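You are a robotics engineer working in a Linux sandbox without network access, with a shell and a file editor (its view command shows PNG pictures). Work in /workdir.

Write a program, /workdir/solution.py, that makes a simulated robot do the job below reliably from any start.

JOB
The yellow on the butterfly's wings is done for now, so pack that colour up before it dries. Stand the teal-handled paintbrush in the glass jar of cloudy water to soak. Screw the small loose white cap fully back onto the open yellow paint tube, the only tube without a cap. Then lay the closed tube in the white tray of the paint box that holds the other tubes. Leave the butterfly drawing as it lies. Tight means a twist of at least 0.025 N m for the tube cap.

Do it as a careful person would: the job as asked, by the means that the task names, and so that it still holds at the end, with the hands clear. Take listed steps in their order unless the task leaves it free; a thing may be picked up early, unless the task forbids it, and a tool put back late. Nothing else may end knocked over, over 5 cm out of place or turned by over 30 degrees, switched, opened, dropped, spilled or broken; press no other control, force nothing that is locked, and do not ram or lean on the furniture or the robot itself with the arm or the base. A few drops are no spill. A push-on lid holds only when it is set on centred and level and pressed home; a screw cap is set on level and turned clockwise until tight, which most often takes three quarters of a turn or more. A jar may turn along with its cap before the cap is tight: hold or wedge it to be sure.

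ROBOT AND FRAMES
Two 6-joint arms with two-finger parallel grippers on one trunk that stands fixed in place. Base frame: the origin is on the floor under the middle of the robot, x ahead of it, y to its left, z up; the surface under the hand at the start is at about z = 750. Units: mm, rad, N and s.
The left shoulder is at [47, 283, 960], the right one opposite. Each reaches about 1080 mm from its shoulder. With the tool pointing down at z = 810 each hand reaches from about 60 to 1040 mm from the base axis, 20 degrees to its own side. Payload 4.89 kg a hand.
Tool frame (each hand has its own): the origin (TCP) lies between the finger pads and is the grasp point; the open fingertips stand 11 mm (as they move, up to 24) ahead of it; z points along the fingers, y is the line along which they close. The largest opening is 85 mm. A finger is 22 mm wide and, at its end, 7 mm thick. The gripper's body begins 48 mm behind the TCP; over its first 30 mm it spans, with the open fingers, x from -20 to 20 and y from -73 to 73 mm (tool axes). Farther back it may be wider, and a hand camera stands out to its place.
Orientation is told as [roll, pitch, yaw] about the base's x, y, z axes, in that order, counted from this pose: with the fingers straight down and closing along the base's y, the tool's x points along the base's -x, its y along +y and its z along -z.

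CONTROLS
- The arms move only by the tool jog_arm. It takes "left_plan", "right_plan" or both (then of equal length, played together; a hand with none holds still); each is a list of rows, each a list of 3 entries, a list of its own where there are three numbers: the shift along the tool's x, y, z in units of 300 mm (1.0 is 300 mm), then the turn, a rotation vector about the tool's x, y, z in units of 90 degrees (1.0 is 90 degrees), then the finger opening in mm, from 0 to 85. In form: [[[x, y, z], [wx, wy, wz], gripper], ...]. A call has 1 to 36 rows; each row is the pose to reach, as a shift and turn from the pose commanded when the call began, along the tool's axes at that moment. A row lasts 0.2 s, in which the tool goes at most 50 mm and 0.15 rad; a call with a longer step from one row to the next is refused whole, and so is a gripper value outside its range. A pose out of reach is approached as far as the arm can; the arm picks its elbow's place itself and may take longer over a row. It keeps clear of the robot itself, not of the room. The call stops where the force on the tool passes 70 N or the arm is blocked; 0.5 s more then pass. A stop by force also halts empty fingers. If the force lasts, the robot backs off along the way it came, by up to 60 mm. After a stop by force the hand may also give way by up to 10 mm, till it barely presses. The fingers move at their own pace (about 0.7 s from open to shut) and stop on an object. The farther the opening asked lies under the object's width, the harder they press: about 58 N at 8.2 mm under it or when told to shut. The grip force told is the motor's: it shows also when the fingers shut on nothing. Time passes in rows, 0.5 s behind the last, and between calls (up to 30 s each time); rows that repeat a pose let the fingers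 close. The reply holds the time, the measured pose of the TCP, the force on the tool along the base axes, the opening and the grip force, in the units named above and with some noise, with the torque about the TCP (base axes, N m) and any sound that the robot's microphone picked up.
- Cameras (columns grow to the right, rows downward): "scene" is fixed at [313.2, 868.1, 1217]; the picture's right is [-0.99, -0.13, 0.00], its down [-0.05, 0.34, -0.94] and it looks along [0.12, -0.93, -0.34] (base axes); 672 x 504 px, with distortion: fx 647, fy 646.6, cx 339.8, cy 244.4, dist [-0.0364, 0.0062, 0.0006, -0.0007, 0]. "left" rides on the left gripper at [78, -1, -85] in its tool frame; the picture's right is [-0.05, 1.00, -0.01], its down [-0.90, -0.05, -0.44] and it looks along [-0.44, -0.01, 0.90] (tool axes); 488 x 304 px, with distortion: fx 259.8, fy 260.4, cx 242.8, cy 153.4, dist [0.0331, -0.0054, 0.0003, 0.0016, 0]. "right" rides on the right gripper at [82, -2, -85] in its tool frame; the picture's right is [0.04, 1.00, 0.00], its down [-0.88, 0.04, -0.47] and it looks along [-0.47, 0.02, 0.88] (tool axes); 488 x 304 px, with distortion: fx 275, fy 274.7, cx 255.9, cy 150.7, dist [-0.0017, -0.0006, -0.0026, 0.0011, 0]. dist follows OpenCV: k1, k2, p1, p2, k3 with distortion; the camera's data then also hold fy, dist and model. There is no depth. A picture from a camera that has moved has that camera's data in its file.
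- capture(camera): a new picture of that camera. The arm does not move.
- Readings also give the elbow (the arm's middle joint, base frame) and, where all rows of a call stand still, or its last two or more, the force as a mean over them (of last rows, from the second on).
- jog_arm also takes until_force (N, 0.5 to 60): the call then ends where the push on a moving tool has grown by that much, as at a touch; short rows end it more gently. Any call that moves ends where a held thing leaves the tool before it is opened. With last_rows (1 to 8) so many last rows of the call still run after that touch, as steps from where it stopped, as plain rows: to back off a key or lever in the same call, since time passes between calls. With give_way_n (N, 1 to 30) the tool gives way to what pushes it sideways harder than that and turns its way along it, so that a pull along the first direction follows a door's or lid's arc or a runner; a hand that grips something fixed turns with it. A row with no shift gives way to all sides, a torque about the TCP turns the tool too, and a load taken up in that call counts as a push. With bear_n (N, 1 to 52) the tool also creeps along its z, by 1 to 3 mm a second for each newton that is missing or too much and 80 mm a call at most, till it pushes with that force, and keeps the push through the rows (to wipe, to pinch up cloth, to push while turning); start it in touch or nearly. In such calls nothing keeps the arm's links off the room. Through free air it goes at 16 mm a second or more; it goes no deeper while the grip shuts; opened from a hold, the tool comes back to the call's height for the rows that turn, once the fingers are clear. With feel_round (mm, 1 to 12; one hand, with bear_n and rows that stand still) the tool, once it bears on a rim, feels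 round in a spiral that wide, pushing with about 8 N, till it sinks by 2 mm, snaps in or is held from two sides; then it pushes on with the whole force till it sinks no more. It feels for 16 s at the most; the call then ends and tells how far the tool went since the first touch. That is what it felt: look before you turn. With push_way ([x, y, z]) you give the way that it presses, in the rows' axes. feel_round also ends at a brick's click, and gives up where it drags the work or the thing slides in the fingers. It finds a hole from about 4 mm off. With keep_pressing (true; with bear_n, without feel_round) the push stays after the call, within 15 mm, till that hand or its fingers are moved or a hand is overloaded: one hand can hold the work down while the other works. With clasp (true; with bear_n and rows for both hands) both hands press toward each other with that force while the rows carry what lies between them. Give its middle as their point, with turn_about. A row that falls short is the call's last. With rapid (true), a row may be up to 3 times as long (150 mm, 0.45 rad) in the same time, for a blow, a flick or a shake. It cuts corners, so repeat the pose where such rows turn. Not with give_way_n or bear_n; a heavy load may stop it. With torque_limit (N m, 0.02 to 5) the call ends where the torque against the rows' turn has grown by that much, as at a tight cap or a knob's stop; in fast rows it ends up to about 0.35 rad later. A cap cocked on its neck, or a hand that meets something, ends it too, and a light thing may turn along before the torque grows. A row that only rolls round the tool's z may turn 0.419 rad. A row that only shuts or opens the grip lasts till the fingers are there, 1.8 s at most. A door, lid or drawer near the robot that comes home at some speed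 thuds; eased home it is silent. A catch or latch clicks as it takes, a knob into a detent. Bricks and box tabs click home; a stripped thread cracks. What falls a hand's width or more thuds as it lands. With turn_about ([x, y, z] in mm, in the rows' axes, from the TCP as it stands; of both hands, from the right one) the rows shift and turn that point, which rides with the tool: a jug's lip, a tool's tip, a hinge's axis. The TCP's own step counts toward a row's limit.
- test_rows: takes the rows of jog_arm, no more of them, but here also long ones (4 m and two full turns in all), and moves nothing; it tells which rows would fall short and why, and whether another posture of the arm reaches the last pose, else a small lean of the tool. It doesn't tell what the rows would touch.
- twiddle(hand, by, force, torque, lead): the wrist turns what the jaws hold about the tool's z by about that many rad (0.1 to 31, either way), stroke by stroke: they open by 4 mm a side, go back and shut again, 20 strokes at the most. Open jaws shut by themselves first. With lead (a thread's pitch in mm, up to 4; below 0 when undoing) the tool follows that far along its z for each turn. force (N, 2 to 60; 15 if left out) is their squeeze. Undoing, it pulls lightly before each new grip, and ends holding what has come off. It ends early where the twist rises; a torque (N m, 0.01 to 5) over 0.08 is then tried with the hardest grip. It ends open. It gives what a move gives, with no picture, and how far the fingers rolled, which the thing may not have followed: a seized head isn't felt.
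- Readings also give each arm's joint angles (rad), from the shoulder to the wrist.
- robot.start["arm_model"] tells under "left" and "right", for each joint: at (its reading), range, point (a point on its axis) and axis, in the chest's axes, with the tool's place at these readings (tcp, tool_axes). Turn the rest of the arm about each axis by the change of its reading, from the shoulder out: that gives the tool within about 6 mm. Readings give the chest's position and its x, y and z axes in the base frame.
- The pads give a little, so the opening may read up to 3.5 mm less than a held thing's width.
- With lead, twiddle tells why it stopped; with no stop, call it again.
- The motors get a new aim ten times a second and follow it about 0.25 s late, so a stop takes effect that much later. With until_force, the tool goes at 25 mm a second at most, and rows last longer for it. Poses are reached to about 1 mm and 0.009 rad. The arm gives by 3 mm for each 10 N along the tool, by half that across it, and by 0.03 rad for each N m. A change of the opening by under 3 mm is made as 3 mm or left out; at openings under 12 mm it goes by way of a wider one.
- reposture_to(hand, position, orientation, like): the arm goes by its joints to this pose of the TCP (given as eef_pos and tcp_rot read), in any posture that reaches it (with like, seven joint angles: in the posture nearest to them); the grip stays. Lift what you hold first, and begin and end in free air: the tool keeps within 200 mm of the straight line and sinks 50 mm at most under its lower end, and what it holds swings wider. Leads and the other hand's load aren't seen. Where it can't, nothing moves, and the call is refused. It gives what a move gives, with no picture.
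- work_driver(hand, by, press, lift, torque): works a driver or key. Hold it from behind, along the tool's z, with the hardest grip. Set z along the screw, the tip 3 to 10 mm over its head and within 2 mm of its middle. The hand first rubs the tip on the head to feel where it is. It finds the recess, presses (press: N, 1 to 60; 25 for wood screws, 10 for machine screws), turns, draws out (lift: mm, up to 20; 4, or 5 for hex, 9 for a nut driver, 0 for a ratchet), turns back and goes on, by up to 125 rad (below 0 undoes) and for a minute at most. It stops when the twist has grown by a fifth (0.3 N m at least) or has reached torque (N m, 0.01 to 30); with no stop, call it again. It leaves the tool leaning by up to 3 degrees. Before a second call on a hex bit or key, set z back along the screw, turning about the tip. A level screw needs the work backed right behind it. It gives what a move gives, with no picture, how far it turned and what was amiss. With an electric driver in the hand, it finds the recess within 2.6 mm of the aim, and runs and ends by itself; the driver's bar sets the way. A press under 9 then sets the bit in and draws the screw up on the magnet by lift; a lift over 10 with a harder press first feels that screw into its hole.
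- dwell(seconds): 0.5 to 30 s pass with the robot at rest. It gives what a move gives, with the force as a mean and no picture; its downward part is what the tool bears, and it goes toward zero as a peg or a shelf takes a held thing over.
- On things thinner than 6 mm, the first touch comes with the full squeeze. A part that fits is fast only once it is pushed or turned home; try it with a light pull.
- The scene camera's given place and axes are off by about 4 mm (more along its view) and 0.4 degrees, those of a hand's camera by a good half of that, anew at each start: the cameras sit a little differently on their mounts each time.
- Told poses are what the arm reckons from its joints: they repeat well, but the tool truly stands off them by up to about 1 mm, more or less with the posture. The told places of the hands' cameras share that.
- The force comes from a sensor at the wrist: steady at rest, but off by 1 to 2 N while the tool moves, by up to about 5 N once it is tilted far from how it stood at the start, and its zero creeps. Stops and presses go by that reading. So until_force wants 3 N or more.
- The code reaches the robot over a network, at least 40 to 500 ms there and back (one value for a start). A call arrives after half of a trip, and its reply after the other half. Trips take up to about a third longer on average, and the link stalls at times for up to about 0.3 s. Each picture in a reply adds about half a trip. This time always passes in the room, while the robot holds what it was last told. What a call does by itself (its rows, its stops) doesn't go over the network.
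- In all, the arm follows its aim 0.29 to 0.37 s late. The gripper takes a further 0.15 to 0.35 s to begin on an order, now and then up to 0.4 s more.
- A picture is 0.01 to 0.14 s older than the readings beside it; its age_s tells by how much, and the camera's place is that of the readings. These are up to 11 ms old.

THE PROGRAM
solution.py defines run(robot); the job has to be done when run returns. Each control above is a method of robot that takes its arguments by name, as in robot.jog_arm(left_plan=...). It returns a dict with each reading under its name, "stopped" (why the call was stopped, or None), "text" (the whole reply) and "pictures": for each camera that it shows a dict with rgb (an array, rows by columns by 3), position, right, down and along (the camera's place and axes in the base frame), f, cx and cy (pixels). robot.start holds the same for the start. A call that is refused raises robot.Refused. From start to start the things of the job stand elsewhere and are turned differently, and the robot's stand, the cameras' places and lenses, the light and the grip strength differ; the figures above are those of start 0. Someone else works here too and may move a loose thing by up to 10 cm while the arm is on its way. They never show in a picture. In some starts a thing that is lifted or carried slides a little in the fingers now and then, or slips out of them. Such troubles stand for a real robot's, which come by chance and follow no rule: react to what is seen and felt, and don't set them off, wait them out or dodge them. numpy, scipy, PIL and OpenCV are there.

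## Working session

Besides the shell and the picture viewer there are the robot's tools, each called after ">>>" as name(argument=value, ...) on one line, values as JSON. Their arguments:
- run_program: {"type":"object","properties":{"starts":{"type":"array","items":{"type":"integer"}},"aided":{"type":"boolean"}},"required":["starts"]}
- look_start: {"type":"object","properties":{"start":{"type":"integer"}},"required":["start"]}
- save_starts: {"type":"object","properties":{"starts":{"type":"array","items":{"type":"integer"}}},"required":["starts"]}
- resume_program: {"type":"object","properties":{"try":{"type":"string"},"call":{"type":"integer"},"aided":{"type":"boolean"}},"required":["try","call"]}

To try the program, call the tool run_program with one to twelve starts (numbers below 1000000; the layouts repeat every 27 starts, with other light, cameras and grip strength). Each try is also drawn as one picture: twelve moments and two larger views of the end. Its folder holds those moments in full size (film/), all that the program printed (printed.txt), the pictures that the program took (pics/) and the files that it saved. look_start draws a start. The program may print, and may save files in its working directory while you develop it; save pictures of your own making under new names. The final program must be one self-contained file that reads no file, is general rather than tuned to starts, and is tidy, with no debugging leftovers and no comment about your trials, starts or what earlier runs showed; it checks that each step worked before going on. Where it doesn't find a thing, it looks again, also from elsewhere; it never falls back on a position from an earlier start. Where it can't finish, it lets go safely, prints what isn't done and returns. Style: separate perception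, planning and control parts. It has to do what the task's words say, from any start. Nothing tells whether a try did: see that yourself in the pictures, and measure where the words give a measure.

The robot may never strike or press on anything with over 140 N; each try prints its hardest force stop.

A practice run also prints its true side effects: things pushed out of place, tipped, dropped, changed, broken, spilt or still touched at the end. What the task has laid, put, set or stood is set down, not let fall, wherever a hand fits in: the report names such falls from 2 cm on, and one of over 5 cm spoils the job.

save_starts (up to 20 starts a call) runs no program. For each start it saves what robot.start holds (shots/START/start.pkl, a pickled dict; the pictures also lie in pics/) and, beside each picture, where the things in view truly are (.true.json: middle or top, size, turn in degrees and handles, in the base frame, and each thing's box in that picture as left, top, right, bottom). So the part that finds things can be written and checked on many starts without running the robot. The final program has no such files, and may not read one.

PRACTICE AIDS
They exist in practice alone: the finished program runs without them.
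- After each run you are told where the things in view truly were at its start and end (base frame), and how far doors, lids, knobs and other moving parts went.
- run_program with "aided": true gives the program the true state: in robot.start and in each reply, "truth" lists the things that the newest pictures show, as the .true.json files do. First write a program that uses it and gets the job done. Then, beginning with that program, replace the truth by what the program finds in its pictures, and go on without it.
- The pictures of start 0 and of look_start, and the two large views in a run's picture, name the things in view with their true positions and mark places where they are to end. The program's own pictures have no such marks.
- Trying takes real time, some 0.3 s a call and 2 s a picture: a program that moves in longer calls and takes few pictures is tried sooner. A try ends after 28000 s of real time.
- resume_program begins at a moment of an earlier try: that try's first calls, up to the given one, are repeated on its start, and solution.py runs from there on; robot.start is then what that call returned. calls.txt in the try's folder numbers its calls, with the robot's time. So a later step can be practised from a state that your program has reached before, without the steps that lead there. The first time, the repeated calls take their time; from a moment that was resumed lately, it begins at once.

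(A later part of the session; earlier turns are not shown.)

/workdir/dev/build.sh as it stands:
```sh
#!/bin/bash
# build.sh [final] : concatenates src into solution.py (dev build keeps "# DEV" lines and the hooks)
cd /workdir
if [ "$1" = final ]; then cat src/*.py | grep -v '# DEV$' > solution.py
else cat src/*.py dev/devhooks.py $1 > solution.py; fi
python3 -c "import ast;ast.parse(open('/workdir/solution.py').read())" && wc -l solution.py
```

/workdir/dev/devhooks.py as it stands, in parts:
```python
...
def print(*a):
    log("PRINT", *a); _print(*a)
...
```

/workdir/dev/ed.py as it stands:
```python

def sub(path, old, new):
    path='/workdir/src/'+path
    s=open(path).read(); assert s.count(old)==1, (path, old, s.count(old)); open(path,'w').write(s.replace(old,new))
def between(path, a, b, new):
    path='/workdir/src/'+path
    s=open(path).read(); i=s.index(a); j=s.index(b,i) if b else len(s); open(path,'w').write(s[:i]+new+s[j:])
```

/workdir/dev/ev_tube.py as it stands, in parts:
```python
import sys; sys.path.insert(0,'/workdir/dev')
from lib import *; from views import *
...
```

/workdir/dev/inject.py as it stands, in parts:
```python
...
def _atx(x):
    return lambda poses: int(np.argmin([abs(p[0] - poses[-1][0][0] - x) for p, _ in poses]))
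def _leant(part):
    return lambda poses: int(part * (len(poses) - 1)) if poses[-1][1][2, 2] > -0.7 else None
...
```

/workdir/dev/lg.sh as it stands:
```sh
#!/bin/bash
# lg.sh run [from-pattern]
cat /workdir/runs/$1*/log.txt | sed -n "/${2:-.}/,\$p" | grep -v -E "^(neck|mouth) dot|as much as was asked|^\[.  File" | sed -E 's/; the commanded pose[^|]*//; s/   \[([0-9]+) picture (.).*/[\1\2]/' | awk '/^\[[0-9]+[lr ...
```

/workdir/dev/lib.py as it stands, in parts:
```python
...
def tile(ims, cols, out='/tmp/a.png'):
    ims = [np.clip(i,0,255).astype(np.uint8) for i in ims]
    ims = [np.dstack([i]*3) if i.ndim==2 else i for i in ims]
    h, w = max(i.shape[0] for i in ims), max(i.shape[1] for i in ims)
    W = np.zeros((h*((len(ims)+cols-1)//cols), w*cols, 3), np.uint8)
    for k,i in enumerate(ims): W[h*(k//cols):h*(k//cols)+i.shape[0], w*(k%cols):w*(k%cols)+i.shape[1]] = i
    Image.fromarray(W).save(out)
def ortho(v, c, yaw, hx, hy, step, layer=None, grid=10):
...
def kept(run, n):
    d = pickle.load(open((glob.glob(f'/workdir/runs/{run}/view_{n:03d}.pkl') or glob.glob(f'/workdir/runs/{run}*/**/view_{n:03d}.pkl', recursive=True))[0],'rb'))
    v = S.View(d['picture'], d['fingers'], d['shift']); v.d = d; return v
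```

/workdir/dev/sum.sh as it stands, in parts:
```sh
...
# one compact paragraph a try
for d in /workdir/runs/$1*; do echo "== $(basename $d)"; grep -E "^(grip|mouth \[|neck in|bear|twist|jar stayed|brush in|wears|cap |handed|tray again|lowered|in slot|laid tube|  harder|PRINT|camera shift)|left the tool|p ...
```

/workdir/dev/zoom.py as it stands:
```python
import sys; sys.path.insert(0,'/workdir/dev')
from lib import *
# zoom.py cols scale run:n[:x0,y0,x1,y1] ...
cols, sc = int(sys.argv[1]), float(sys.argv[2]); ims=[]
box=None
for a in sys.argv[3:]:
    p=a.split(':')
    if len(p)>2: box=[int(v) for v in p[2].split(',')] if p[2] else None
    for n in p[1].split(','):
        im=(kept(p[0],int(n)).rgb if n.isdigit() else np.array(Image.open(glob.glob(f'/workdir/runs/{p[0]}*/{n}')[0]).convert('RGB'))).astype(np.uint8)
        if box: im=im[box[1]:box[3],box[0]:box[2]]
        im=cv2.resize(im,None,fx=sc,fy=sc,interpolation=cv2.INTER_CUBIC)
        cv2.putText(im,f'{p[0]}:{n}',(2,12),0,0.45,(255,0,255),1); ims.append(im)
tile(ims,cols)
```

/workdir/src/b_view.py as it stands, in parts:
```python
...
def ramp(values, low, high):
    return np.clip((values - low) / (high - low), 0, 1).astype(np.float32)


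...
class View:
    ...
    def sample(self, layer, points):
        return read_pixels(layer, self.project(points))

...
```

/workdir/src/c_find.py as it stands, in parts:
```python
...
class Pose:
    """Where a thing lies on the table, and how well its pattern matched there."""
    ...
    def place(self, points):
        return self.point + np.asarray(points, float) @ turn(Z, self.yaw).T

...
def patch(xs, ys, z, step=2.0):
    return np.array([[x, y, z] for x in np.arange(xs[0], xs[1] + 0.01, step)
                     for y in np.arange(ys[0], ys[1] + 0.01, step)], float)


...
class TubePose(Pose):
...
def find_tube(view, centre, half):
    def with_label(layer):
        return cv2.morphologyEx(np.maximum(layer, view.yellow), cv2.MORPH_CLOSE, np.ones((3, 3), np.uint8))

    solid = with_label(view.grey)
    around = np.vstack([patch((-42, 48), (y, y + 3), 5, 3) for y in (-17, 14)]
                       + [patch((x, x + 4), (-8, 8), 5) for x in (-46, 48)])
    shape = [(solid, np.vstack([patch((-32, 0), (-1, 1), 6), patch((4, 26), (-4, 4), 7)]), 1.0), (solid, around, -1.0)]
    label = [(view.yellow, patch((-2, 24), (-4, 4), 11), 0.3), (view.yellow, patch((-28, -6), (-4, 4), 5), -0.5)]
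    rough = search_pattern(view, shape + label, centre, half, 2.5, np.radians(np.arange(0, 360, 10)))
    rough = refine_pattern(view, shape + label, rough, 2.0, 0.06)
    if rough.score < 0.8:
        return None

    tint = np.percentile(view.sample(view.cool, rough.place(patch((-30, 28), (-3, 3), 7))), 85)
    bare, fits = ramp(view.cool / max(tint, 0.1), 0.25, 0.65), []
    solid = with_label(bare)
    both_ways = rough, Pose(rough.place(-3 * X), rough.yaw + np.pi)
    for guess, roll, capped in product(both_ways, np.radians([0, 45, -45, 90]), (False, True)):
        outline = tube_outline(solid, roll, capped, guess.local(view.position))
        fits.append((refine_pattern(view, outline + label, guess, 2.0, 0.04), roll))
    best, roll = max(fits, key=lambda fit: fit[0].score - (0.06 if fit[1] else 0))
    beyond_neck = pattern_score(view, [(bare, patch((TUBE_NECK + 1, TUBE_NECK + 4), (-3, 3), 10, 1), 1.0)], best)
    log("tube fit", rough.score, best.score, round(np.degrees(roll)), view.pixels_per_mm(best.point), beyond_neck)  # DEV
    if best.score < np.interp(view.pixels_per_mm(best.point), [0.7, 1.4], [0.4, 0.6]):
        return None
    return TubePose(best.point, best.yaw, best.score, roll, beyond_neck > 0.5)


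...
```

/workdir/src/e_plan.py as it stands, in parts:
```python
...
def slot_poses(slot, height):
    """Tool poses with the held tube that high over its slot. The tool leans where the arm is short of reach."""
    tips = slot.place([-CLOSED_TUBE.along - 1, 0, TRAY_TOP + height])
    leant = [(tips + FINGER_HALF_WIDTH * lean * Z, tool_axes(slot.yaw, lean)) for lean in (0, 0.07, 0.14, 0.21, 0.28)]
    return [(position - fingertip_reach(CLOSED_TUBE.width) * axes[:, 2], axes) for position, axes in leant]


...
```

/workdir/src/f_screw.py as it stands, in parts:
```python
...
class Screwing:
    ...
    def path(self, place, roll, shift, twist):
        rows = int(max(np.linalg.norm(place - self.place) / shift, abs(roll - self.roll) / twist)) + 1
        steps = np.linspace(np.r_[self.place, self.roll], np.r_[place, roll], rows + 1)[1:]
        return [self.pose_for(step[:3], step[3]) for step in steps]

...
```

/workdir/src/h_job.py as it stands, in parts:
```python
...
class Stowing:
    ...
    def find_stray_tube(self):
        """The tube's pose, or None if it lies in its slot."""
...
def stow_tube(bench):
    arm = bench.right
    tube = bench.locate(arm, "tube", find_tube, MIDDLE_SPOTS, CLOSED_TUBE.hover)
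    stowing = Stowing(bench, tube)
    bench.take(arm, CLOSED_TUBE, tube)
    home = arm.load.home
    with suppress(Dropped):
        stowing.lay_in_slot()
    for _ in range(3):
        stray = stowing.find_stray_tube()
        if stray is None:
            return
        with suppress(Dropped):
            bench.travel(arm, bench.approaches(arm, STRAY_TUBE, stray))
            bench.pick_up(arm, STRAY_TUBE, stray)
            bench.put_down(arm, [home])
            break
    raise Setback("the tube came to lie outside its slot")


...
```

>>> run_program(starts=[0,2,4,6], aided=true)

```text
start 0: the program ran to its end; ended at 895 s after 493 calls; force stops 0; side effects: none; picture: runs/028_start0/film.png
truly, at the start (base frame, mm): teal paintbrush middle [562.0, 171.0, 754.0], turned -5.0 degrees; water jar middle [471.0, 248.0, 796.0], turned -57.0 degrees; lemon yellow paint tube middle [487.0, -73.0, 755.0], turned -97.0 degrees; moulded tube tray middle [859.0, -419.0, 757.0], turned -97.0 degrees; butterfly drawing middle [807.0, -180.0, 751.0], its own corners [[672.0, -58.0, 751.0], [647.0, -267.0, 751.0], [942.0, -302.0, 751.0], [967.0, -94.0, 751.0]], 100% lying open; paint-stained palette middle [660.0, -405.0, 759.0], turned -79.0 degrees; tube cap middle [792.0, -339.0, 760.0], turned 83.0 degrees; tube cap middle [789.0, -356.0, 760.0], turned 83.0 degrees; tube cap middle [786.0, -372.0, 760.0], turned 83.0 degrees; tube cap middle [785.0, -390.0, 760.0], turned 83.0 degrees; tube cap middle [783.0, -406.0, 760.0], turned 83.0 degrees; crimson lake paint tube middle [828.0, -343.0, 760.0], turned 83.0 degrees; scarlet lake paint tube middle [825.0, -360.0, 760.0], turned 83.0 degrees; tube cap middle [781.0, -424.0, 760.0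], turned 83.0 degrees; burnt sienna paint tube middle [823.0, -377.0, 760.0], turned 83.0 degrees; vermilion paint tube middle [821.0, -394.0, 760.0], turned 83.0 degrees
truly, at the end (base frame, mm): teal paintbrush middle [468.0, 270.0, 838.0], turned -7.0 degrees; water jar middle [471.0, 248.0, 796.0], turned -57.0 degrees; lemon yellow paint tube middle [909.0, -353.0, 760.0], turned 83.0 degrees; moulded tube tray middle [859.0, -419.0, 757.0], turned -97.0 degrees; butterfly drawing middle [807.0, -180.0, 751.0], its own corners [[672.0, -58.0, 751.0], [647.0, -266.0, 751.0], [942.0, -302.0, 751.0], [967.0, -94.0, 751.0]], 100% lying open; paint-stained palette middle [660.0, -405.0, 759.0], turned -79.0 degrees; mixing dish middle [695.0, -569.0, 761.0], turned -130.0 degrees; ruler middle [756.0, 425.0, 752.0], turned 17.0 degrees; tube cap middle [783.0, -406.0, 760.0], turned 83.0 degrees; tube cap middle [779.0, -440.0, 760.0], turned 83.0 degrees; tube cap middle [781.0, -424.0, 760.0], turned 83.0 degrees; tube cap middle [776.0, -457.0, 760.0], turned 83.0 degrees; tube cap middle [785.0, -390.0, 760.0], turned 83.0 degrees
Setback: the brush is not in the fingers.
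Setback: the tube is not in the fingers.
Setback: the tube is no longer where it was seen.
Setback: the tube came to lie outside its slot.

start 2: the program ran to its end; ended at 987 s after 417 calls; force stops 0; side effects: none; picture: runs/028_start2/film.png
truly, at the start (base frame, mm): teal paintbrush middle [491.0, 249.0, 754.0], turned 3.0 degrees; water jar middle [365.0, 330.0, 797.0], turned 100.0 degrees; lemon yellow paint tube middle [452.0, -3.0, 756.0], turned -89.0 degrees; moulded tube tray middle [868.0, -293.0, 758.0], turned -89.0 degrees; butterfly drawing middle [783.0, -64.0, 751.0], its own corners [[632.0, 38.0, 752.0], [637.0, -172.0, 752.0], [934.0, -166.0, 752.0], [929.0, 44.0, 752.0]], 100% lying open; tube cap middle [458.0, -102.0, 757.0], turned -45.0 degrees; paint-stained palette middle [677.0, -315.0, 759.0], turned -63.0 degrees; tube cap middle [791.0, -223.0, 760.0], turned 91.0 degrees; tube cap middle [790.0, -240.0, 760.0], turned 91.0 degrees; tube cap middle [790.0, -257.0, 760.0], turned 91.0 degrees; eraser middle [543.0, 175.0, 756.0], turned -64.0 degrees; tube cap middle [791.0, -274.0, 760.0], turned 91.0 degrees; tube cap middle [791.0, -291.0, 760.0], turned 91.0 degrees; crimson lake paint tube middle [827.0, -222.0, 760.0], turned 91.0 degrees; scarlet lake paint tube middle [826.0, -239.0, 760.0], turned 91.0 degrees; tube cap middle [792.0, -308.0, 760.0], turned 91.0 degrees
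truly, at the end (base frame, mm): teal paintbrush middle [360.0, 353.0, 839.0], turned -47.0 degrees; water jar middle [365.0, 330.0, 797.0], turned 100.0 degrees; lemon yellow paint tube middle [909.0, -222.0, 760.0], turned 88.0 degrees; moulded tube tray middle [868.0, -293.0, 758.0], turned -89.0 degrees; butterfly drawing middle [783.0, -64.0, 751.0], its own corners [[632.0, 38.0, 752.0], [637.0, -172.0, 752.0], [934.0, -166.0, 752.0], [929.0, 44.0, 752.0]], 100% lying open; colour test sheet middle [658.0, 332.0, 751.0], its own corners [[544.0, 392.0, 752.0], [564.0, 245.0, 752.0], [772.0, 273.0, 752.0], [752.0, 420.0, 752.0]], 100% lying open; eraser middle [543.0, 175.0, 756.0], turned -64.0 degrees; paint-stained palette middle [677.0, -315.0, 759.0], turned -63.0 degrees; ruler middle [706.0, 512.0, 752.0], turned 29.0 degrees; mixing dish middle [739.0, -507.0, 761.0], turned -120.0 degrees; cotton rag middle [660.0, -631.0, 756.0], its own corners [[576.0, -592.0, 752.0], [580.0, -695.0, 771.0], [723.0, -634.0, 765.0], [738.0, -561.0, 752.0]], 53% lying open
Setback: the brush is not in the fingers.
Setback: the cap is not in the fingers.

start 4: the program ran to its end; ended at 1124 s after 531 calls; force stops 0; side effects: none; picture: runs/028_start4/film.png
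truly, at the start (base frame, mm): teal paintbrush middle [535.0, 237.0, 756.0], turned 3.0 degrees; water jar middle [414.0, 106.0, 798.0], turned 10.0 degrees; lemon yellow paint tube middle [495.0, -16.0, 757.0], turned -89.0 degrees; moulded tube tray middle [910.0, -307.0, 759.0], turned -89.0 degrees; butterfly drawing middle [826.0, -77.0, 753.0], its own corners [[676.0, 25.0, 753.0], [680.0, -185.0, 753.0], [977.0, -179.0, 753.0], [973.0, 30.0, 753.0]], 100% lying open; paint-stained palette middle [712.0, -325.0, 761.0], turned -77.0 degrees; eraser middle [649.0, 203.0, 758.0], turned -112.0 degrees; tube cap middle [833.0, -305.0, 762.0], turned 91.0 degrees; tube cap middle [834.0, -322.0, 762.0], turned 91.0 degrees; tube cap middle [834.0, -339.0, 762.0], turned 91.0 degrees; tube cap middle [833.0, -288.0, 762.0], turned 91.0 degrees; tube cap middle [832.0, -271.0, 762.0], turned 91.0 degrees; tube cap middle [834.0, -356.0, 762.0], turned 91.0 degrees; tube cap middle [832.0, -254.0, 762.0], turned 91.0 degrees; tube cap middle [835.0, -373.0, 762.0], turned 91.0 degrees; mixing dish middle [722.0, -497.0, 763.0], turned -65.0 degrees
truly, at the end (base frame, mm): teal paintbrush middle [405.0, 127.0, 840.0], turned 33.0 degrees; water jar middle [414.0, 106.0, 798.0], turned 10.0 degrees; lemon yellow paint tube middle [953.0, -234.0, 761.0], turned -88.0 degrees; moulded tube tray middle [910.0, -307.0, 759.0], turned -89.0 degrees; butterfly drawing middle [826.0, -79.0, 753.0], its own corners [[676.0, 24.0, 753.0], [678.0, -186.0, 753.0], [975.0, -183.0, 753.0], [973.0, 27.0, 753.0]], 100% lying open; colour test sheet middle [702.0, 319.0, 753.0], its own corners [[588.0, 379.0, 753.0], [608.0, 232.0, 753.0], [816.0, 260.0, 753.0], [796.0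, 406.0, 753.0]], 100% lying open; eraser middle [649.0, 203.0, 758.0], turned -112.0 degrees; paint-stained palette middle [712.0, -325.0, 761.0], turned -77.0 degrees; ruler middle [706.0, 498.0, 754.0], turned 14.0 degrees; mixing dish middle [722.0, -497.0, 763.0], turned -65.0 degrees
Setback: the brush is not in the fingers.
Setback: the cap is not in the fingers.
Setback: the tube came to lie outside its slot.

start 6: the program ran to its end; ended at 1603 s after 781 calls; force stops 0; side effects: none; picture: runs/028_start6/film.png
truly, at the start (base frame, mm): teal paintbrush middle [501.0, 214.0, 750.0], turned 1.0 degrees; water jar middle [293.0, 386.0, 792.0], turned 1.0 degrees; lemon yellow paint tube middle [455.0, -36.0, 751.0], turned -90.0 degrees; moulded tube tray middle [860.0, -340.0, 753.0], turned -91.0 degrees; butterfly drawing middle [783.0, -108.0, 747.0], its own corners [[635.0, -1.0, 747.0], [633.0, -211.0, 747.0], [930.0, -214.0, 747.0], [932.0, -4.0, 747.0]], 100% lying open; tube cap middle [467.0, -127.0, 752.0], turned -60.0 degrees; colour test sheet middle [670.0, 292.0, 747.0], its own corners [[558.0, 355.0, 747.0], [573.0, 208.0, 747.0], [782.0, 229.0, 747.0], [767.0, 376.0, 747.0]], 100% lying open; eraser middle [567.0, 174.0, 752.0], turned -96.0 degrees; paint-stained palette middle [660.0, -353.0, 755.0], turned -49.0 degrees; tube cap middle [785.0, -267.0, 756.0], turned 89.0 degrees; tube cap middle [784.0, -284.0, 756.0], turned 89.0 degrees; tube cap middle [783.0, -301.0, 756.0], turned 89.0 degrees; stone paperweight middle [796.0, 417.0, 760.0], turned -49.0 degrees; tube cap middle [784.0, -318.0, 756.0], turned 89.0 degrees; crimson lake paint tube middle [821.0, -267.0, 756.0], turned 89.0 degrees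; tube cap middle [783.0, -335.0, 756.0], turned 89.0 degrees
truly, at the end (base frame, mm): teal paintbrush middle [285.0, 408.0, 835.0], turned 28.0 degrees; water jar middle [293.0, 386.0, 792.0], turned 1.0 degrees; lemon yellow paint tube middle [682.0, -238.0, 751.0], turned -84.0 degrees; moulded tube tray middle [860.0, -340.0, 753.0], turned -91.0 degrees; butterfly drawing middle [783.0, -108.0, 747.0], its own corners [[635.0, -1.0, 747.0], [633.0, -211.0, 747.0], [930.0, -214.0, 747.0], [932.0, -4.0, 747.0]], 100% lying open; paint-stained palette middle [660.0, -352.0, 755.0], turned -50.0 degrees; eraser middle [567.0, 174.0, 752.0], turned -96.0 degrees; tube cap middle [646.0, -241.0, 754.0], turned -93.0 degrees; mixing dish middle [642.0, -525.0, 757.0], turned -101.0 degrees; colour test sheet middle [670.0, 292.0, 747.0], its own corners [[558.0, 355.0, 747.0], [573.0, 208.0, 747.0], [782.0, 229.0, 747.0], [767.0, 376.0, 747.0]], 100% lying open; tube cap middle [782.0, -387.0, 756.0], turned 89.0 degrees; tube cap middle [783.0, -370.0, 756.0], turned 89.0 degrees; tube cap middle [783.0, -404.0, 756.0], turned 89.0 degrees
Setback: the tube is not in the fingers.
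Setback: the cap is not in the fingers.
Setback: the tube came to lie outside its slot.
Setback: the tube is nowhere to be seen.
Setback: the tube is nowhere to be seen.
Setback: the tube is no longer where it was seen.
Setback: the tube is no longer where it was seen.
Setback: the tube is no longer where it was seen.
Setback: the tube is no longer where it was seen.
Not done: the tube is closed, but not in its tray.
```

```bash
cd /workdir && dev/lg.sh 028_start6 "^slot" | grep -v -E "squeeze|tray again" | sed -n '4,26p' | cut -c1-110; dev/lg.sh 028_start6 | grep -B4 -m1 "no longer" | cut -c1-110; echo; dev/lg.sh 028_start0 | grep -B5 -m1 "no longer" | cut -c1-110; grep -h -E "shifted|brush in jar" runs/028*/log.txt | cut -c1-120
```

```text
touch True 746.62 747.13
grip tube 13.85 14.80 7.10 [0.8, 0.9, 0.0]
INJECT drop tube lay_in_slot [643.1, -249.3, 814.3]
  harder 10.55 10.10 0.00
laid tube <[808.7, -291.3, 747.1] -91.8d s=0.16>
[606r]laid tube <[666.9, -243.0, 746.6] -0.1d s=0.74>
touch True 763.33 746.62
grip tube 11.50 11.60 0.10 [0.5, 1.1, -0.3]
  harder 8.20 7.60 0.00
laid tube <[819.1, -259.1, 747.1] 3.0d s=0.13>
[623r]laid tube <[667.4, -243.3, 746.6] -1.1d s=0.72>
touch True 763.33 746.62
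grip tube 11.50 11.20 0.10 [0.8, 0.6, -0.1]
  harder 8.20 7.60 0.10
laid tube <[779.0, -305.4, 747.1] -90.2d s=0.13>
[640r]laid tube <[667.3, -242.2, 746.6] -0.2d s=0.75>
touch True 763.43 746.62
grip tube 11.50 11.60 0.00 [1.0, 0.4, -0.3]
  harder 8.20 8.70 0.10
PRINT Setback: the tube came to lie outside its slot.
[659r]tube fit 1.00 0.43 0 0.49 0.03
survey tube <[668.3, -238.0, 746.6] 187.0d s=0.43>
[661r]tube fit 0.97 0.50 0 1.84 1.00
[710r]slot <[902.5, -268.7, 746.6] -1.1d s=0.01>
[712r]tube fit 0.86 0.61 90 1.21 0.97
again tube <[576.5, -395.9, 746.6] 110.1d s=0.61>
[714r]again tube None
PRINT Setback: the tube is no longer where it was seen.

[376r]tube fit 1.00 0.69 0 1.47 1.00
again tube <[407.5, -83.1, 751.0] 263.0d s=0.69>
[378r]tube fit 0.82 0.63 0 1.71 0.00
again tube <[276.4, -106.4, 751.0] 267.0d s=0.63>
[380r]again tube None
PRINT Setback: the tube is no longer where it was seen.
brush in jar 0.41 [32.0, 0.0, 6.0] [27.57, -4.86, 92.0]
shifted brush -20 <[550.0, 213.0, 751.1] 93.3d s=0.67> <[595.0, 213.0, 751.1] 93.3d s=0.67>
brush in jar 1.00 [0.0, 0.0, 6.0] [-11.0, 19.05, 92.0]
shifted tube 16 <[453.1, -161.0, 750.8] 80.2d s=0.88> <[408.1, -83.1, 750.8] 80.2d s=0.88>
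brush in jar 0.27 [6.12, -14.78, 6.0] [26.31, 9.58, 92.0]
shifted brush -20 <[443.0, 350.5, 751.4] 140.4d s=0.88> <[443.0, 440.5, 751.4] 140.4d s=0.88>
brush in jar 1.00 [0.0, 0.0, 6.0] [-13.11, 9.18, 92.0]
brush in jar 0.33 [29.56, -12.25, 6.0] [18.0, 21.45, 92.0]
shifted brush -45 <[485.3, 116.3, 752.8] 117.5d s=0.71> <[575.3, 116.3, 752.8] 117.5d s=0.71>
brush in jar 1.00 [0.0, 0.0, 6.0] [-16.85, 14.14, 92.0]
brush in jar 1.00 [0.0, 0.0, 6.0] [-16.85, 14.14, 92.0]
```

```bash
cd /workdir && python3 dev/zoom.py 3 1.0 028_start0:376,378 028_start6:661
```

```text
(no output)
```

View /tmp/a.png

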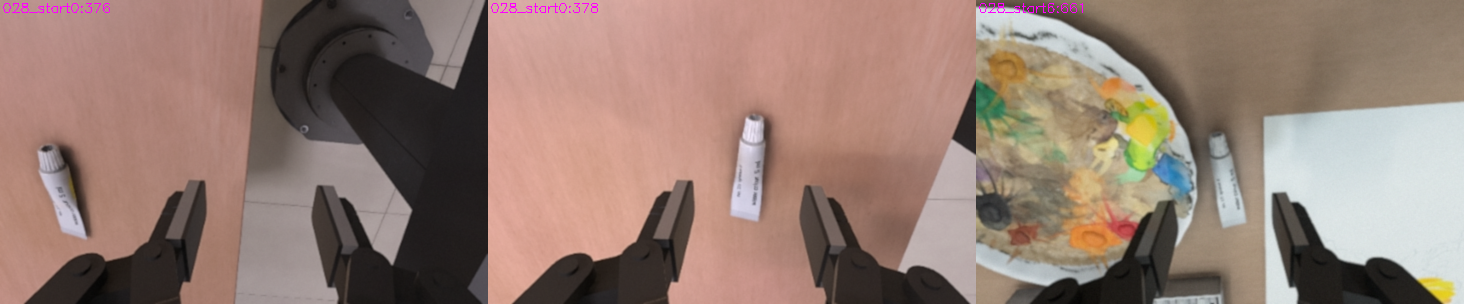

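```bash
cd /workdir && cat > /tmp/e.py <<'E'
import sys; sys.path.insert(0,'/workdir/dev')
from ed import *
sub('c_find.py','    solid = with_label(view.grey)\n','    solid = with_label(view.grey) - 0.5\n')
sub('c_find.py','''    tint = np.percentile(view.sample(view.cool, rough.place(patch((-30, 28), (-3, 3), 7))), 85)
    bare, fits = ramp(view.cool / max(tint, 0.1), 0.25, 0.65), []
''','''    cooler = view.cool - np.median(view.sample(view.cool, rough.place(around)))
    tint = np.percentile(view.sample(cooler, rough.place(patch((-30, 28), (-3, 3), 7))), 85)
    bare, fits = ramp(cooler / max(tint, 0.1), 0.25, 0.65), []
''')
sub('h_job.py','''    for _ in range(3):
        stray = stowing.find_stray_tube()
        if stray is None:
            return
''','''    for aside in (0, 12, -12):
        stray = stowing.find_stray_tube()
        if stray is None:
            return
        stray = Pose(stray.place(aside * Y), stray.yaw)
''')
sub('e_plan.py','TRAY_TOP + height])','TRAY_TOP + 1 + height])')
E
python3 /tmp/e.py; OMP_NUM_THREADS=1 python3 dev/ev_tube.py '02[5678]*' | grep -v -E "surve" | grep -v -E "diff.*, (1\.[0-9]+|0\.[89][0-9]*), -?[049]" | cut -c1-130; python3 - <<'E'
import pickle
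for r in pickle.load(open('/tmp/evt.pkl','rb')):
    if r[2]!='surve' and r[4] and (0.25<r[5][0][-1]<0.8 or r[5][0][2]<0.8): print(r[:2],round(r[5][0][2],2),round(r[5][0][-1],2),end=';')
E
```

```text
027_start0 157 close old None new (array([ 434., -134.]), 443) [0.99, 0.89, -45.0, 1.62, 0.0]
027_start0 176 close old None new (array([ 434., -134.]), 443) [0.99, 0.89, -45.0, 1.62, 0.0]
027_start0 195 close old None new (array([ 434., -134.]), 443) [0.99, 0.9, -45.0, 1.62, 0.0]
027_start6 425 close diff [ 2.  -1.   1.6] [1.24, 0.76, 0.0, 1.47, 1.0]
028_start6 661 close old None new (array([ 679., -239.]), 185) [0.95, 0.8, 0.0, 1.43, 1.0]
0 167 mean [ 0.27 -0.01 -0.1   1.25  1.1 ] sd [0.55 0.16 0.42 0.08 0.11] min [0.85 0.63]
1 69 mean [ 0.53  0.21 -0.15  1.19  0.83] sd [0.47 0.49 0.56 0.14 0.15] min [0.8  0.41]
[121   4   0   0   0   0   0   0   0  42] 0.5326339782100834
('025_start11', 381) 0.64 0.0;('025_start11', 386) 0.63 0.0;('027_start4', 491) 0.66 1.0;('027_start4', 500) 0.72 1.0;('027_start6', 425) 0.76 1.0;('028_start0', 365) 0.75 1.0;('028_start0', 388) 0.74 1.0;('028_start6', 661) 0.8 1.0;
```

```bash
cd /workdir && cat > /tmp/t3.py <<'E'
import sys; sys.path.insert(0,'/workdir/dev')
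from lib import *
R=pickle.load(open('/tmp/evt.pkl','rb')); ims=[]
for run,n,k,o,w,logs,dt in R:
    if (run,n) not in [('025_start11',381),('028_start0',365),('027_start6',425),('027_start4',491)]: continue
    v=kept(run,n); a=ortho(v,w[0]+[0,0,7],w[1],52,20,0.3); b=ortho(v,w[0]+[0,0,7],w[1],52,20,0.3,v.cool*400+50,0)
    a=np.ascontiguousarray(np.vstack([a,np.dstack([b]*3)]).clip(0,255).astype(np.uint8)); cv2.putText(a,f'{run} {n} {logs[0][3]}',(2,12),0,0.45,(255,0,255),1); ims.append(a)
tile(ims,4)
E
python3 /tmp/t3.py
```

```text
(no output)
```

View /tmp/a.png

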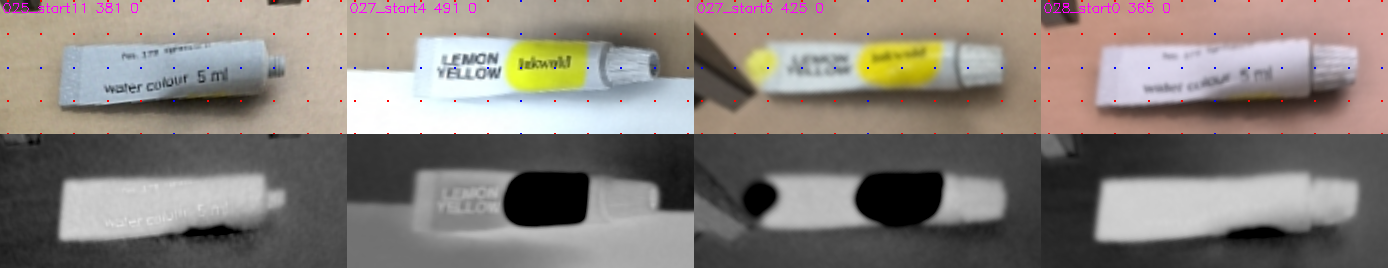

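```bash
cd /workdir && python3 - <<'E'
import sys; sys.path.insert(0,'/workdir/dev')
from ed import *
sub('c_find.py','np.radians([0, 45, -45, 90])','np.radians([0, 30, -30, 60, -60, 90])')
E
OMP_NUM_THREADS=1 python3 dev/ev_tube.py '02[5678]*' | tail -3; python3 - <<'E'
import pickle,collections
c=collections.defaultdict(list)
for r in pickle.load(open('/tmp/evt.pkl','rb')):
    if r[2]!='surve' and r[4]: c[r[0]].append(r[5][0][3])
    if r[2]!='surve' and r[4] and (0.25<r[5][0][-1]<0.8 or r[5][0][2]<0.8): print(r[:2],round(r[5][0][2],2),round(r[5][0][-1],2),end=';')
print({k:v for k,v in c.items() if any(v)})
E
cat > /tmp/plans.py <<'E'
PLANS = {
 1: [("left","brush","bring_brush_over",_leant(1.0)), ("right","tube","close_tube put_down",0.3), ("right","tube","lay_in_slot",_atx(-60))],
 3: [("left","brush","bring_brush_over",_leant(0.75)), ("left","cap","sight",0.5), ("right","tube","lay_in_slot",_atx(-280))],
 9: [("left","cap","pick_up",1.0), ("left","cap","hold_up",0.7), ("left","cap","hold_up",1.0), ("right","tube","lay_in_slot",_atx(-20))],
 12: [("right","tube","hold_up",0.8), ("left","cap","set_on",1.0), ("right","tube","lay_in_slot",_atx(-170))],
 13: [("left","cap","hold_up",0.5), ("left","cap","hold_up",0.9),("right","tube","close_tube put_down",0.7)],
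}
E
dev/build.sh "dev/inject.py /tmp/plans.py"
```

```text
0 169 mean [ 0.28 -0.01 -0.1   1.25  1.1 ] sd [0.51 0.16 0.42 0.08 0.11] min [0.85 0.63]
1 69 mean [ 0.53  0.2  -0.14  1.19  0.83] sd [0.46 0.49 0.58 0.14 0.15] min [0.8  0.41]
[123   4   0   0   0   0   0   0   0  42] 0.732178948513449
('025_start11', 381) 0.64 0.0;('025_start11', 386) 0.63 0.0;('027_start4', 491) 0.66 1.0;('027_start4', 500) 0.72 1.0;('028_start0', 365) 0.75 1.0;('028_start0', 388) 0.74 1.0;('028_start6', 661) 0.8 1.0;{'025_start11': [0, 60, 0, 0, 0, 0, 0, 0], '026_start11': [0, 60, 0, 0, 0, 0], '027_start0': [0, 0, 0, 0, -30, -30, -30], '027_start1': [0, 30, 0, 0, 0, 0, 0, 0, 0, 0], '027_start6': [0, 0, 0, 0, 0, 0, 0, 0, 0, 0, 0, -30], '028_start0': [0, 0, 0, 0, 0, 0, 0, 0, 0, 0, 0, 0, 30]}
1798 solution.py
```

>>> run_program(starts=[1,3,9,12,13], aided=true)

```text
start 1: the program ran to its end; ended at 1088 s after 586 calls; force stops 0; side effects: none; picture: runs/029_start1/film.png
truly, at the start (base frame, mm): teal paintbrush middle [487.0, 275.0, 745.0], turned 6.0 degrees; water jar middle [378.0, 449.0, 788.0], turned 40.0 degrees; lemon yellow paint tube middle [464.0, 20.0, 746.0], turned -86.0 degrees; moulded tube tray middle [896.0, -243.0, 749.0], turned -85.0 degrees; butterfly drawing middle [798.0, -20.0, 742.0], its own corners [[641.0, 73.0, 743.0], [658.0, -136.0, 743.0], [954.0, -112.0, 743.0], [937.0, 97.0, 743.0]], 100% lying open; tube cap middle [492.0, -73.0, 748.0], turned -48.0 degrees; eraser middle [656.0, 251.0, 747.0], turned -71.0 degrees; colour test sheet middle [648.0, 368.0, 742.0], its own corners [[531.0, 420.0, 743.0], [560.0, 275.0, 743.0], [766.0, 316.0, 743.0], [737.0, 461.0, 743.0]], 100% lying open; paint-stained palette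 middle [706.0, -268.0, 750.0], turned -119.0 degrees
truly, at the end (base frame, mm): teal paintbrush middle [373.0, 472.0, 830.0], turned 7.0 degrees; water jar middle [378.0, 449.0, 788.0], turned 40.0 degrees; lemon yellow paint tube middle [874.0, -176.0, 760.0], turned -169.0 degrees; moulded tube tray middle [896.0, -243.0, 749.0], turned -85.0 degrees; butterfly drawing middle [798.0, -20.0, 742.0], its own corners [[641.0, 73.0, 743.0], [658.0, -136.0, 743.0], [954.0, -112.0, 743.0], [937.0, 97.0, 743.0]], 100% lying open; colour test sheet middle [648.0, 368.0, 742.0], its own corners [[531.0, 420.0, 743.0], [560.0, 275.0, 743.0], [766.0, 316.0, 743.0], [737.0, 461.0, 743.0]], 100% lying open; eraser middle [656.0, 251.0, 747.0], turned -71.0 degrees; ruler middle [595.0, 595.0, 743.0], turned -2.0 degrees; mixing dish middle [713.0, -439.0, 752.0], turned -36.0 degrees; paint-stained palette middle [706.0, -268.0, 750.0], turned -119.0 degrees; sketching pencil middle [699.0, 182.0, 745.0], turned -90.0 degrees
Setback: the brush is not in the fingers.
Setback: the neck or the cap's mouth does not show.
Setback: the tube is not in the fingers.
Setback: the tube came to lie outside its slot.
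Setback: the tube is nowhere to be seen.
Setback: the tube is nowhere to be seen.
Setback: the tube is nowhere to be seen.
Setback: the tube is nowhere to be seen.
Setback: the tube is nowhere to be seen.
Setback: the tube is nowhere to be seen.
Not done: the tube is closed, but not in its tray.

start 3: the program ran to its end; ended at 826 s after 437 calls; force stops 0; side effects: none; picture: runs/029_start3/film.png
truly, at the start (base frame, mm): teal paintbrush middle [519.0, 318.0, 759.0], turned -172.0 degrees; water jar middle [411.0, 272.0, 801.0], turned -175.0 degrees; lemon yellow paint tube middle [481.0, 64.0, 760.0], turned -85.0 degrees; moulded tube tray middle [909.0, -207.0, 763.0], turned -86.0 degrees; butterfly drawing middle [814.0, 18.0, 756.0], its own corners [[659.0, 113.0, 757.0], [673.0, -97.0, 757.0], [969.0, -77.0, 757.0], [955.0, 133.0, 757.0]], 100% lying open; eraser middle [667.0, 275.0, 761.0], turned -72.0 degrees; colour test sheet middle [670.0, 408.0, 756.0], its own corners [[554.0, 462.0, 757.0], [580.0, 316.0, 757.0], [787.0, 354.0, 757.0], [760.0, 499.0, 757.0]], 100% lying open; sketching pencil middle [718.0, 221.0, 759.0], turned -91.0 degrees; tube cap middle [498.0, -47.0, 762.0], turned -47.0 degrees; paint-stained palette middle [707.0, -231.0, 764.0], turned -79.0 degrees; ruler middle [630.0, 617.0, 757.0], turned 6.0 degrees
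truly, at the end (base frame, mm): teal paintbrush middle [404.0, 294.0, 843.0], turned 172.0 degrees; water jar middle [411.0, 272.0, 801.0], turned -175.0 degrees; lemon yellow paint tube middle [949.0, -133.0, 765.0], turned -86.0 degrees; moulded tube tray middle [909.0, -207.0, 763.0], turned -86.0 degrees; butterfly drawing middle [814.0, 18.0, 756.0], its own corners [[659.0, 113.0, 757.0], [673.0, -97.0, 757.0], [969.0, -77.0, 757.0], [955.0, 133.0, 757.0]], 100% lying open; colour test sheet middle [670.0, 408.0, 756.0], its own corners [[554.0, 462.0, 757.0], [580.0, 316.0, 757.0], [787.0, 354.0, 757.0], [760.0, 499.0, 757.0]], 100% lying open; eraser middle [667.0, 275.0, 761.0], turned -72.0 degrees; mixing dish middle [726.0, -419.0, 766.0], turned -84.0 degrees; paint-stained palette middle [707.0, -231.0, 764.0], turned -79.0 degrees; ruler middle [630.0, 617.0, 757.0], turned 6.0 degrees; cotton rag middle [718.0, -555.0, 761.0], its own corners [[632.0, -519.0, 756.0], [641.0, -622.0, 776.0], [781.0, -554.0, 770.0], [792.0, -481.0, 757.0]], 53% lying open; sketching pencil middle [718.0, 221.0, 759.0], turned -91.0 degrees
Setback: the brush is not in the fingers.
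Setback: the cap is not in the fingers.
Setback: the tube came to lie outside its slot.

start 9: the program ran to its end; ended at 1177 s after 546 calls; force stops 0; side effects: none; picture: runs/029_start9/film.png
truly, at the start (base frame, mm): teal paintbrush middle [526.0, 241.0, 744.0], turned -178.0 degrees; water jar middle [406.0, 258.0, 787.0], turned -24.0 degrees; lemon yellow paint tube middle [464.0, -6.0, 745.0], turned -90.0 degrees; moulded tube tray middle [858.0, -325.0, 748.0], turned -93.0 degrees; butterfly drawing middle [789.0, -91.0, 741.0], its own corners [[646.0, 21.0, 742.0], [636.0, -189.0, 742.0], [933.0, -202.0, 742.0], [942.0, 8.0, 742.0]], 100% lying open; paint-stained palette middle [656.0, -323.0, 749.0], turned -147.0 degrees; tube cap middle [779.0, -370.0, 750.0], turned 87.0 degrees; tube cap middle [780.0, -352.0, 750.0], turned 87.0 degrees; tube cap middle [779.0, -387.0, 750.0], turned 87.0 degrees; tube cap middle [782.0, -335.0, 750.0], turned 87.0 degrees; tube cap middle [782.0, -318.0, 750.0], turned 87.0 degrees; tube cap middle [783.0, -301.0, 750.0], turned 87.0 degrees; empty zinc white paint tube middle [816.0, -388.0, 750.0], turned 87.0 degrees; tube cap middle [783.0, -284.0, 750.0], turned 87.0 degrees; ivory black paint tube middle [816.0, -371.0, 750.0], turned 87.0 degrees; mauve paint tube middle [817.0, -354.0, 750.0], turned 87.0 degrees
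truly, at the end (base frame, mm): teal paintbrush middle [400.0, 281.0, 828.0], turned 136.0 degrees; water jar middle [406.0, 258.0, 787.0], turned -24.0 degrees; lemon yellow paint tube middle [463.0, -5.0, 745.0], turned -90.0 degrees; moulded tube tray middle [858.0, -325.0, 748.0], turned -93.0 degrees; butterfly drawing middle [789.0, -91.0, 741.0], its own corners [[646.0, 21.0, 742.0], [636.0, -189.0, 742.0], [933.0, -202.0, 742.0], [942.0, 8.0, 742.0]], 100% lying open; paint-stained palette middle [656.0, -323.0, 749.0], turned -147.0 degrees; colour test sheet middle [690.0, 313.0, 741.0], its own corners [[580.0, 379.0, 742.0], [590.0, 232.0, 742.0], [800.0, 246.0, 742.0], [790.0, 394.0, 742.0]], 100% lying open; eraser middle [592.0, 166.0, 746.0], turned -29.0 degrees; ruler middle [689.0, 472.0, 742.0], turned 3.0 degrees; tube cap middle [460.0, -109.0, 746.0], turned -33.0 degrees; mixing dish middle [729.0, -505.0, 751.0], turned -47.0 degrees; cotton rag middle [629.0, -649.0, 746.0], its own corners [[548.0, -604.0, 741.0], [545.0, -708.0, 761.0], [692.0, -656.0, 755.0], [711.0, -584.0, 742.0]], 53% lying open; tube cap middle [779.0, -387.0, 750.0], turned 87.0 degrees
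Setback: the cap is not in the fingers.
Setback: the fingers did not come down on the table.
Setback: the cap is not in the fingers.
Setback: the cap is not in the fingers.
Setback: the right hand has no clear way.
Setback: the cap is not in the fingers.
Setback: the cap is not in the fingers.
Not done: the tube is not closed, and not in its tray.

start 12: the program ran to its end; ended at 1627 s after 729 calls; force stops 0; side effects: none; picture: runs/029_start12/film.png
truly, at the start (base frame, mm): teal paintbrush middle [542.0, 237.0, 763.0], turned 0.0 degrees; water jar middle [400.0, 233.0, 806.0], turned 31.0 degrees; lemon yellow paint tube middle [491.0, -14.0, 765.0], turned -91.0 degrees; moulded tube tray middle [891.0, -325.0, 767.0], turned -92.0 degrees; butterfly drawing middle [818.0, -91.0, 760.0], its own corners [[673.0, 19.0, 761.0], [667.0, -191.0, 761.0], [964.0, -200.0, 761.0], [970.0, 10.0, 761.0]], 100% lying open; paint-stained palette middle [695.0, -322.0, 768.0], turned -89.0 degrees; tube cap middle [506.0, -117.0, 766.0], turned -89.0 degrees; tube cap middle [818.0, -250.0, 769.0], turned 88.0 degrees; tube cap middle [816.0, -267.0, 769.0], turned 88.0 degrees; tube cap middle [815.0, -284.0, 769.0], turned 88.0 degrees; tube cap middle [815.0, -302.0, 769.0], turned 88.0 degrees; tube cap middle [814.0, -319.0, 769.0], turned 88.0 degrees; tube cap middle [815.0, -336.0, 769.0], turned 88.0 degrees; crimson lake paint tube middle [854.0, -251.0, 769.0], turned 88.0 degrees; scarlet lake paint tube middle [852.0, -268.0, 769.0], turned 88.0 degrees; burnt sienna paint tube middle [851.0, -286.0, 769.0], turned 88.0 degrees
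truly, at the end (base frame, mm): teal paintbrush middle [394.0, 253.0, 848.0], turned 21.0 degrees; water jar middle [401.0, 231.0, 806.0], turned 30.0 degrees; lemon yellow paint tube middle [774.0, -193.0, 769.0], turned 139.0 degrees; moulded tube tray middle [891.0, -325.0, 767.0], turned -92.0 degrees; butterfly drawing middle [819.0, -88.0, 760.0], its own corners [[674.0, 22.0, 761.0], [667.0, -188.0, 761.0], [964.0, -198.0, 761.0], [971.0, 12.0, 761.0]], 100% lying open; paint-stained palette middle [695.0, -322.0, 768.0], turned -89.0 degrees; colour test sheet middle [713.0, 311.0, 760.0], its own corners [[603.0, 376.0, 761.0], [615.0, 229.0, 761.0], [824.0, 246.0, 761.0], [812.0, 393.0, 761.0]], 100% lying open; ruler middle [735.0, 503.0, 761.0], turned 19.0 degrees; mixing dish middle [741.0, -506.0, 770.0], turned -47.0 degrees; eraser middle [703.0, 182.0, 765.0], turned -63.0 degrees
Setback: the tube is not in the fingers.
Setback: the cap is not in the fingers.
Setback: the tube was coming loose in the fingers.
Setback: the tube is nowhere to be seen.
Setback: the tube is nowhere to be seen.
Setback: the tube is nowhere to be seen.
Setback: the tube is nowhere to be seen.
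Setback: the tube is nowhere to be seen.
Setback: the tube is nowhere to be seen.
Not done: the tube is closed, but not in its tray.

start 13: the program ran to its end; ended at 1340 s after 718 calls; force stops 0; side effects: none; picture: runs/029_start13/film.png
truly, at the start (base frame, mm): teal paintbrush middle [542.0, 155.0, 758.0], turned -5.0 degrees; water jar middle [551.0, 387.0, 801.0], turned 64.0 degrees; lemon yellow paint tube middle [471.0, -89.0, 759.0], turned -96.0 degrees; moulded tube tray middle [843.0, -433.0, 762.0], turned -97.0 degrees; butterfly drawing middle [790.0, -194.0, 755.0], its own corners [[654.0, -73.0, 756.0], [631.0, -281.0, 756.0], [926.0, -315.0, 756.0], [949.0, -106.0, 756.0]], 100% lying open; tube cap middle [463.0, -196.0, 761.0], turned -93.0 degrees; eraser middle [593.0, 98.0, 760.0], turned -48.0 degrees; paint-stained palette middle [644.0, -422.0, 763.0], turned -80.0 degrees; colour test sheet middle [719.0, 216.0, 755.0], its own corners [[614.0, 289.0, 756.0], [614.0, 142.0, 756.0], [824.0, 142.0, 756.0], [824.0, 290.0, 756.0]], 100% lying open; sketching pencil middle [732.0, 24.0, 758.0], turned -101.0 degrees; tube cap middle [776.0, -352.0, 764.0], turned 83.0 degrees; tube cap middle [773.0, -369.0, 764.0], turned 83.0 degrees; tube cap middle [771.0, -386.0, 764.0], turned 83.0 degrees; tube cap middle [770.0, -403.0, 764.0], turned 83.0 degrees; tube cap middle [767.0, -420.0, 764.0], turned 84.0 degrees; tube cap middle [766.0, -437.0, 764.0], turned 83.0 degrees
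truly, at the end (base frame, mm): teal paintbrush middle [552.0, 410.0, 842.0], turned -6.0 degrees; water jar middle [551.0, 388.0, 801.0], turned 64.0 degrees; lemon yellow paint tube middle [895.0, -366.0, 764.0], turned 84.0 degrees; moulded tube tray middle [843.0, -433.0, 762.0], turned -97.0 degrees; butterfly drawing middle [790.0, -194.0, 755.0], its own corners [[654.0, -73.0, 756.0], [631.0, -281.0, 756.0], [926.0, -315.0, 756.0], [949.0, -106.0, 756.0]], 100% lying open; paint-stained palette middle [644.0, -422.0, 763.0], turned -80.0 degrees; mixing dish middle [615.0, -621.0, 765.0], turned -100.0 degrees; tube cap middle [767.0, -420.0, 764.0], turned 84.0 degrees; eraser middle [593.0, 98.0, 760.0], turned -48.0 degrees; tube cap middle [770.0, -403.0, 764.0], turned 83.0 degrees; tube cap middle [771.0, -386.0, 764.0], turned 83.0 degrees; tube cap middle [766.0, -437.0, 764.0], turned 83.0 degrees; tube cap middle [763.0, -454.0, 764.0], turned 83.0 degrees; colour test sheet middle [719.0, 216.0, 755.0], its own corners [[614.0, 289.0, 756.0], [614.0, 142.0, 756.0], [824.0, 142.0, 756.0], [824.0, 290.0, 756.0]], 100% lying open; tube cap middle [773.0, -369.0, 764.0], turned 83.0 degrees; tube cap middle [761.0, -471.0, 764.0], turned 83.0 degrees
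Setback: the cap is not in the fingers.
Setback: the cap is nowhere to be seen.
Setback: the cap is not in the fingers.
Setback: the cap is not in the fingers.
Setback: the tube is not in the fingers.
```

```bash
cd /workdir
dev/lg.sh 029_start9 | sed -E 's/\[[0-9]+[lr]\]//g' | grep -E "INJECT|^cap |grip cap|touch|PRINT|handed|put down|camera shift|again cap|left the tool.*left hand|left hand.*left the tool" | sed -n '6,200p' | sed -E 's/ s=[0-9.]+//; s/PRINT Setback: the/!!/' | cut -c1-64 | tr '\n' ';' | cut -c1-4500
```

```text
again cap <[470.9, -100.8, 741.5] 0.0d>;camera shift [1.24, 0.64, 0.0];again cap <[469.7, -99.9, 741.5] 0.0d>;touch True 741.83 741.52;grip cap 6.00 10.50 20.30 [0.1, -0.4, -0.4];INJECT drop cap pick_up [469.2, -100.5, 787.5];!! cap is not in the fingers.;put down [481.8, -4.3, 24.27] [-0.4, 0.8, -0.1];camera shift [-1.61, 0.51, 0.0];cap None;cap None;cap lying <[658.5, -362.1, 741.8] 172.5d>;touch True 746.63 741.83;!! fingers did not come down on the table.;camera shift [-1.49, 0.35, 0.0];cap None;cap None;cap lying <[659.4, -362.2, 741.8] 345.0d>;touch True 746.33 741.83;grip cap 6.00 6.60 0.10 [-0.3, 0.6, -0.8];!! cap is not in the fingers.;camera shift [-4.39, 0.6, 0.0];cap None;cap None;cap lying <[661.3, -310.9, 746.3] 345.0d>;touch True 745.33 746.33;grip cap 6.00 5.90 0.10 [-0.5, -0.2, -0.1];!! cap is not in the fingers.;camera shift [-2.06, -0.35, 0.0];cap None;cap None;cap None;cap None;cap None;cap None;cap None;cap None;cap lying <[788.0, 115.5, 745.3] 180.0d>;!! right hand has no clear way.;camera shift [-3.95, 0.64, 0.0];cap None;cap None;cap None;cap lying <[660.7, -309.3, 745.3] 330.0d>;touch True 745.13 745.33;grip cap 6.00 6.60 0.00 [0.2, 0.4, -1.5];!! cap is not in the fingers.;camera shift [-3.75, 0.71, 0.0];cap None;cap None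;cap None;cap lying <[660.7, -308.7, 745.1] 352.5d>;touch True 745.13 745.13;grip cap 6.00 6.60 0.10 [0.3, 0.2, -1.4];!! cap is not in the fingers.;PRINT Not done: the tube is not closed, and not in its tray.;
```

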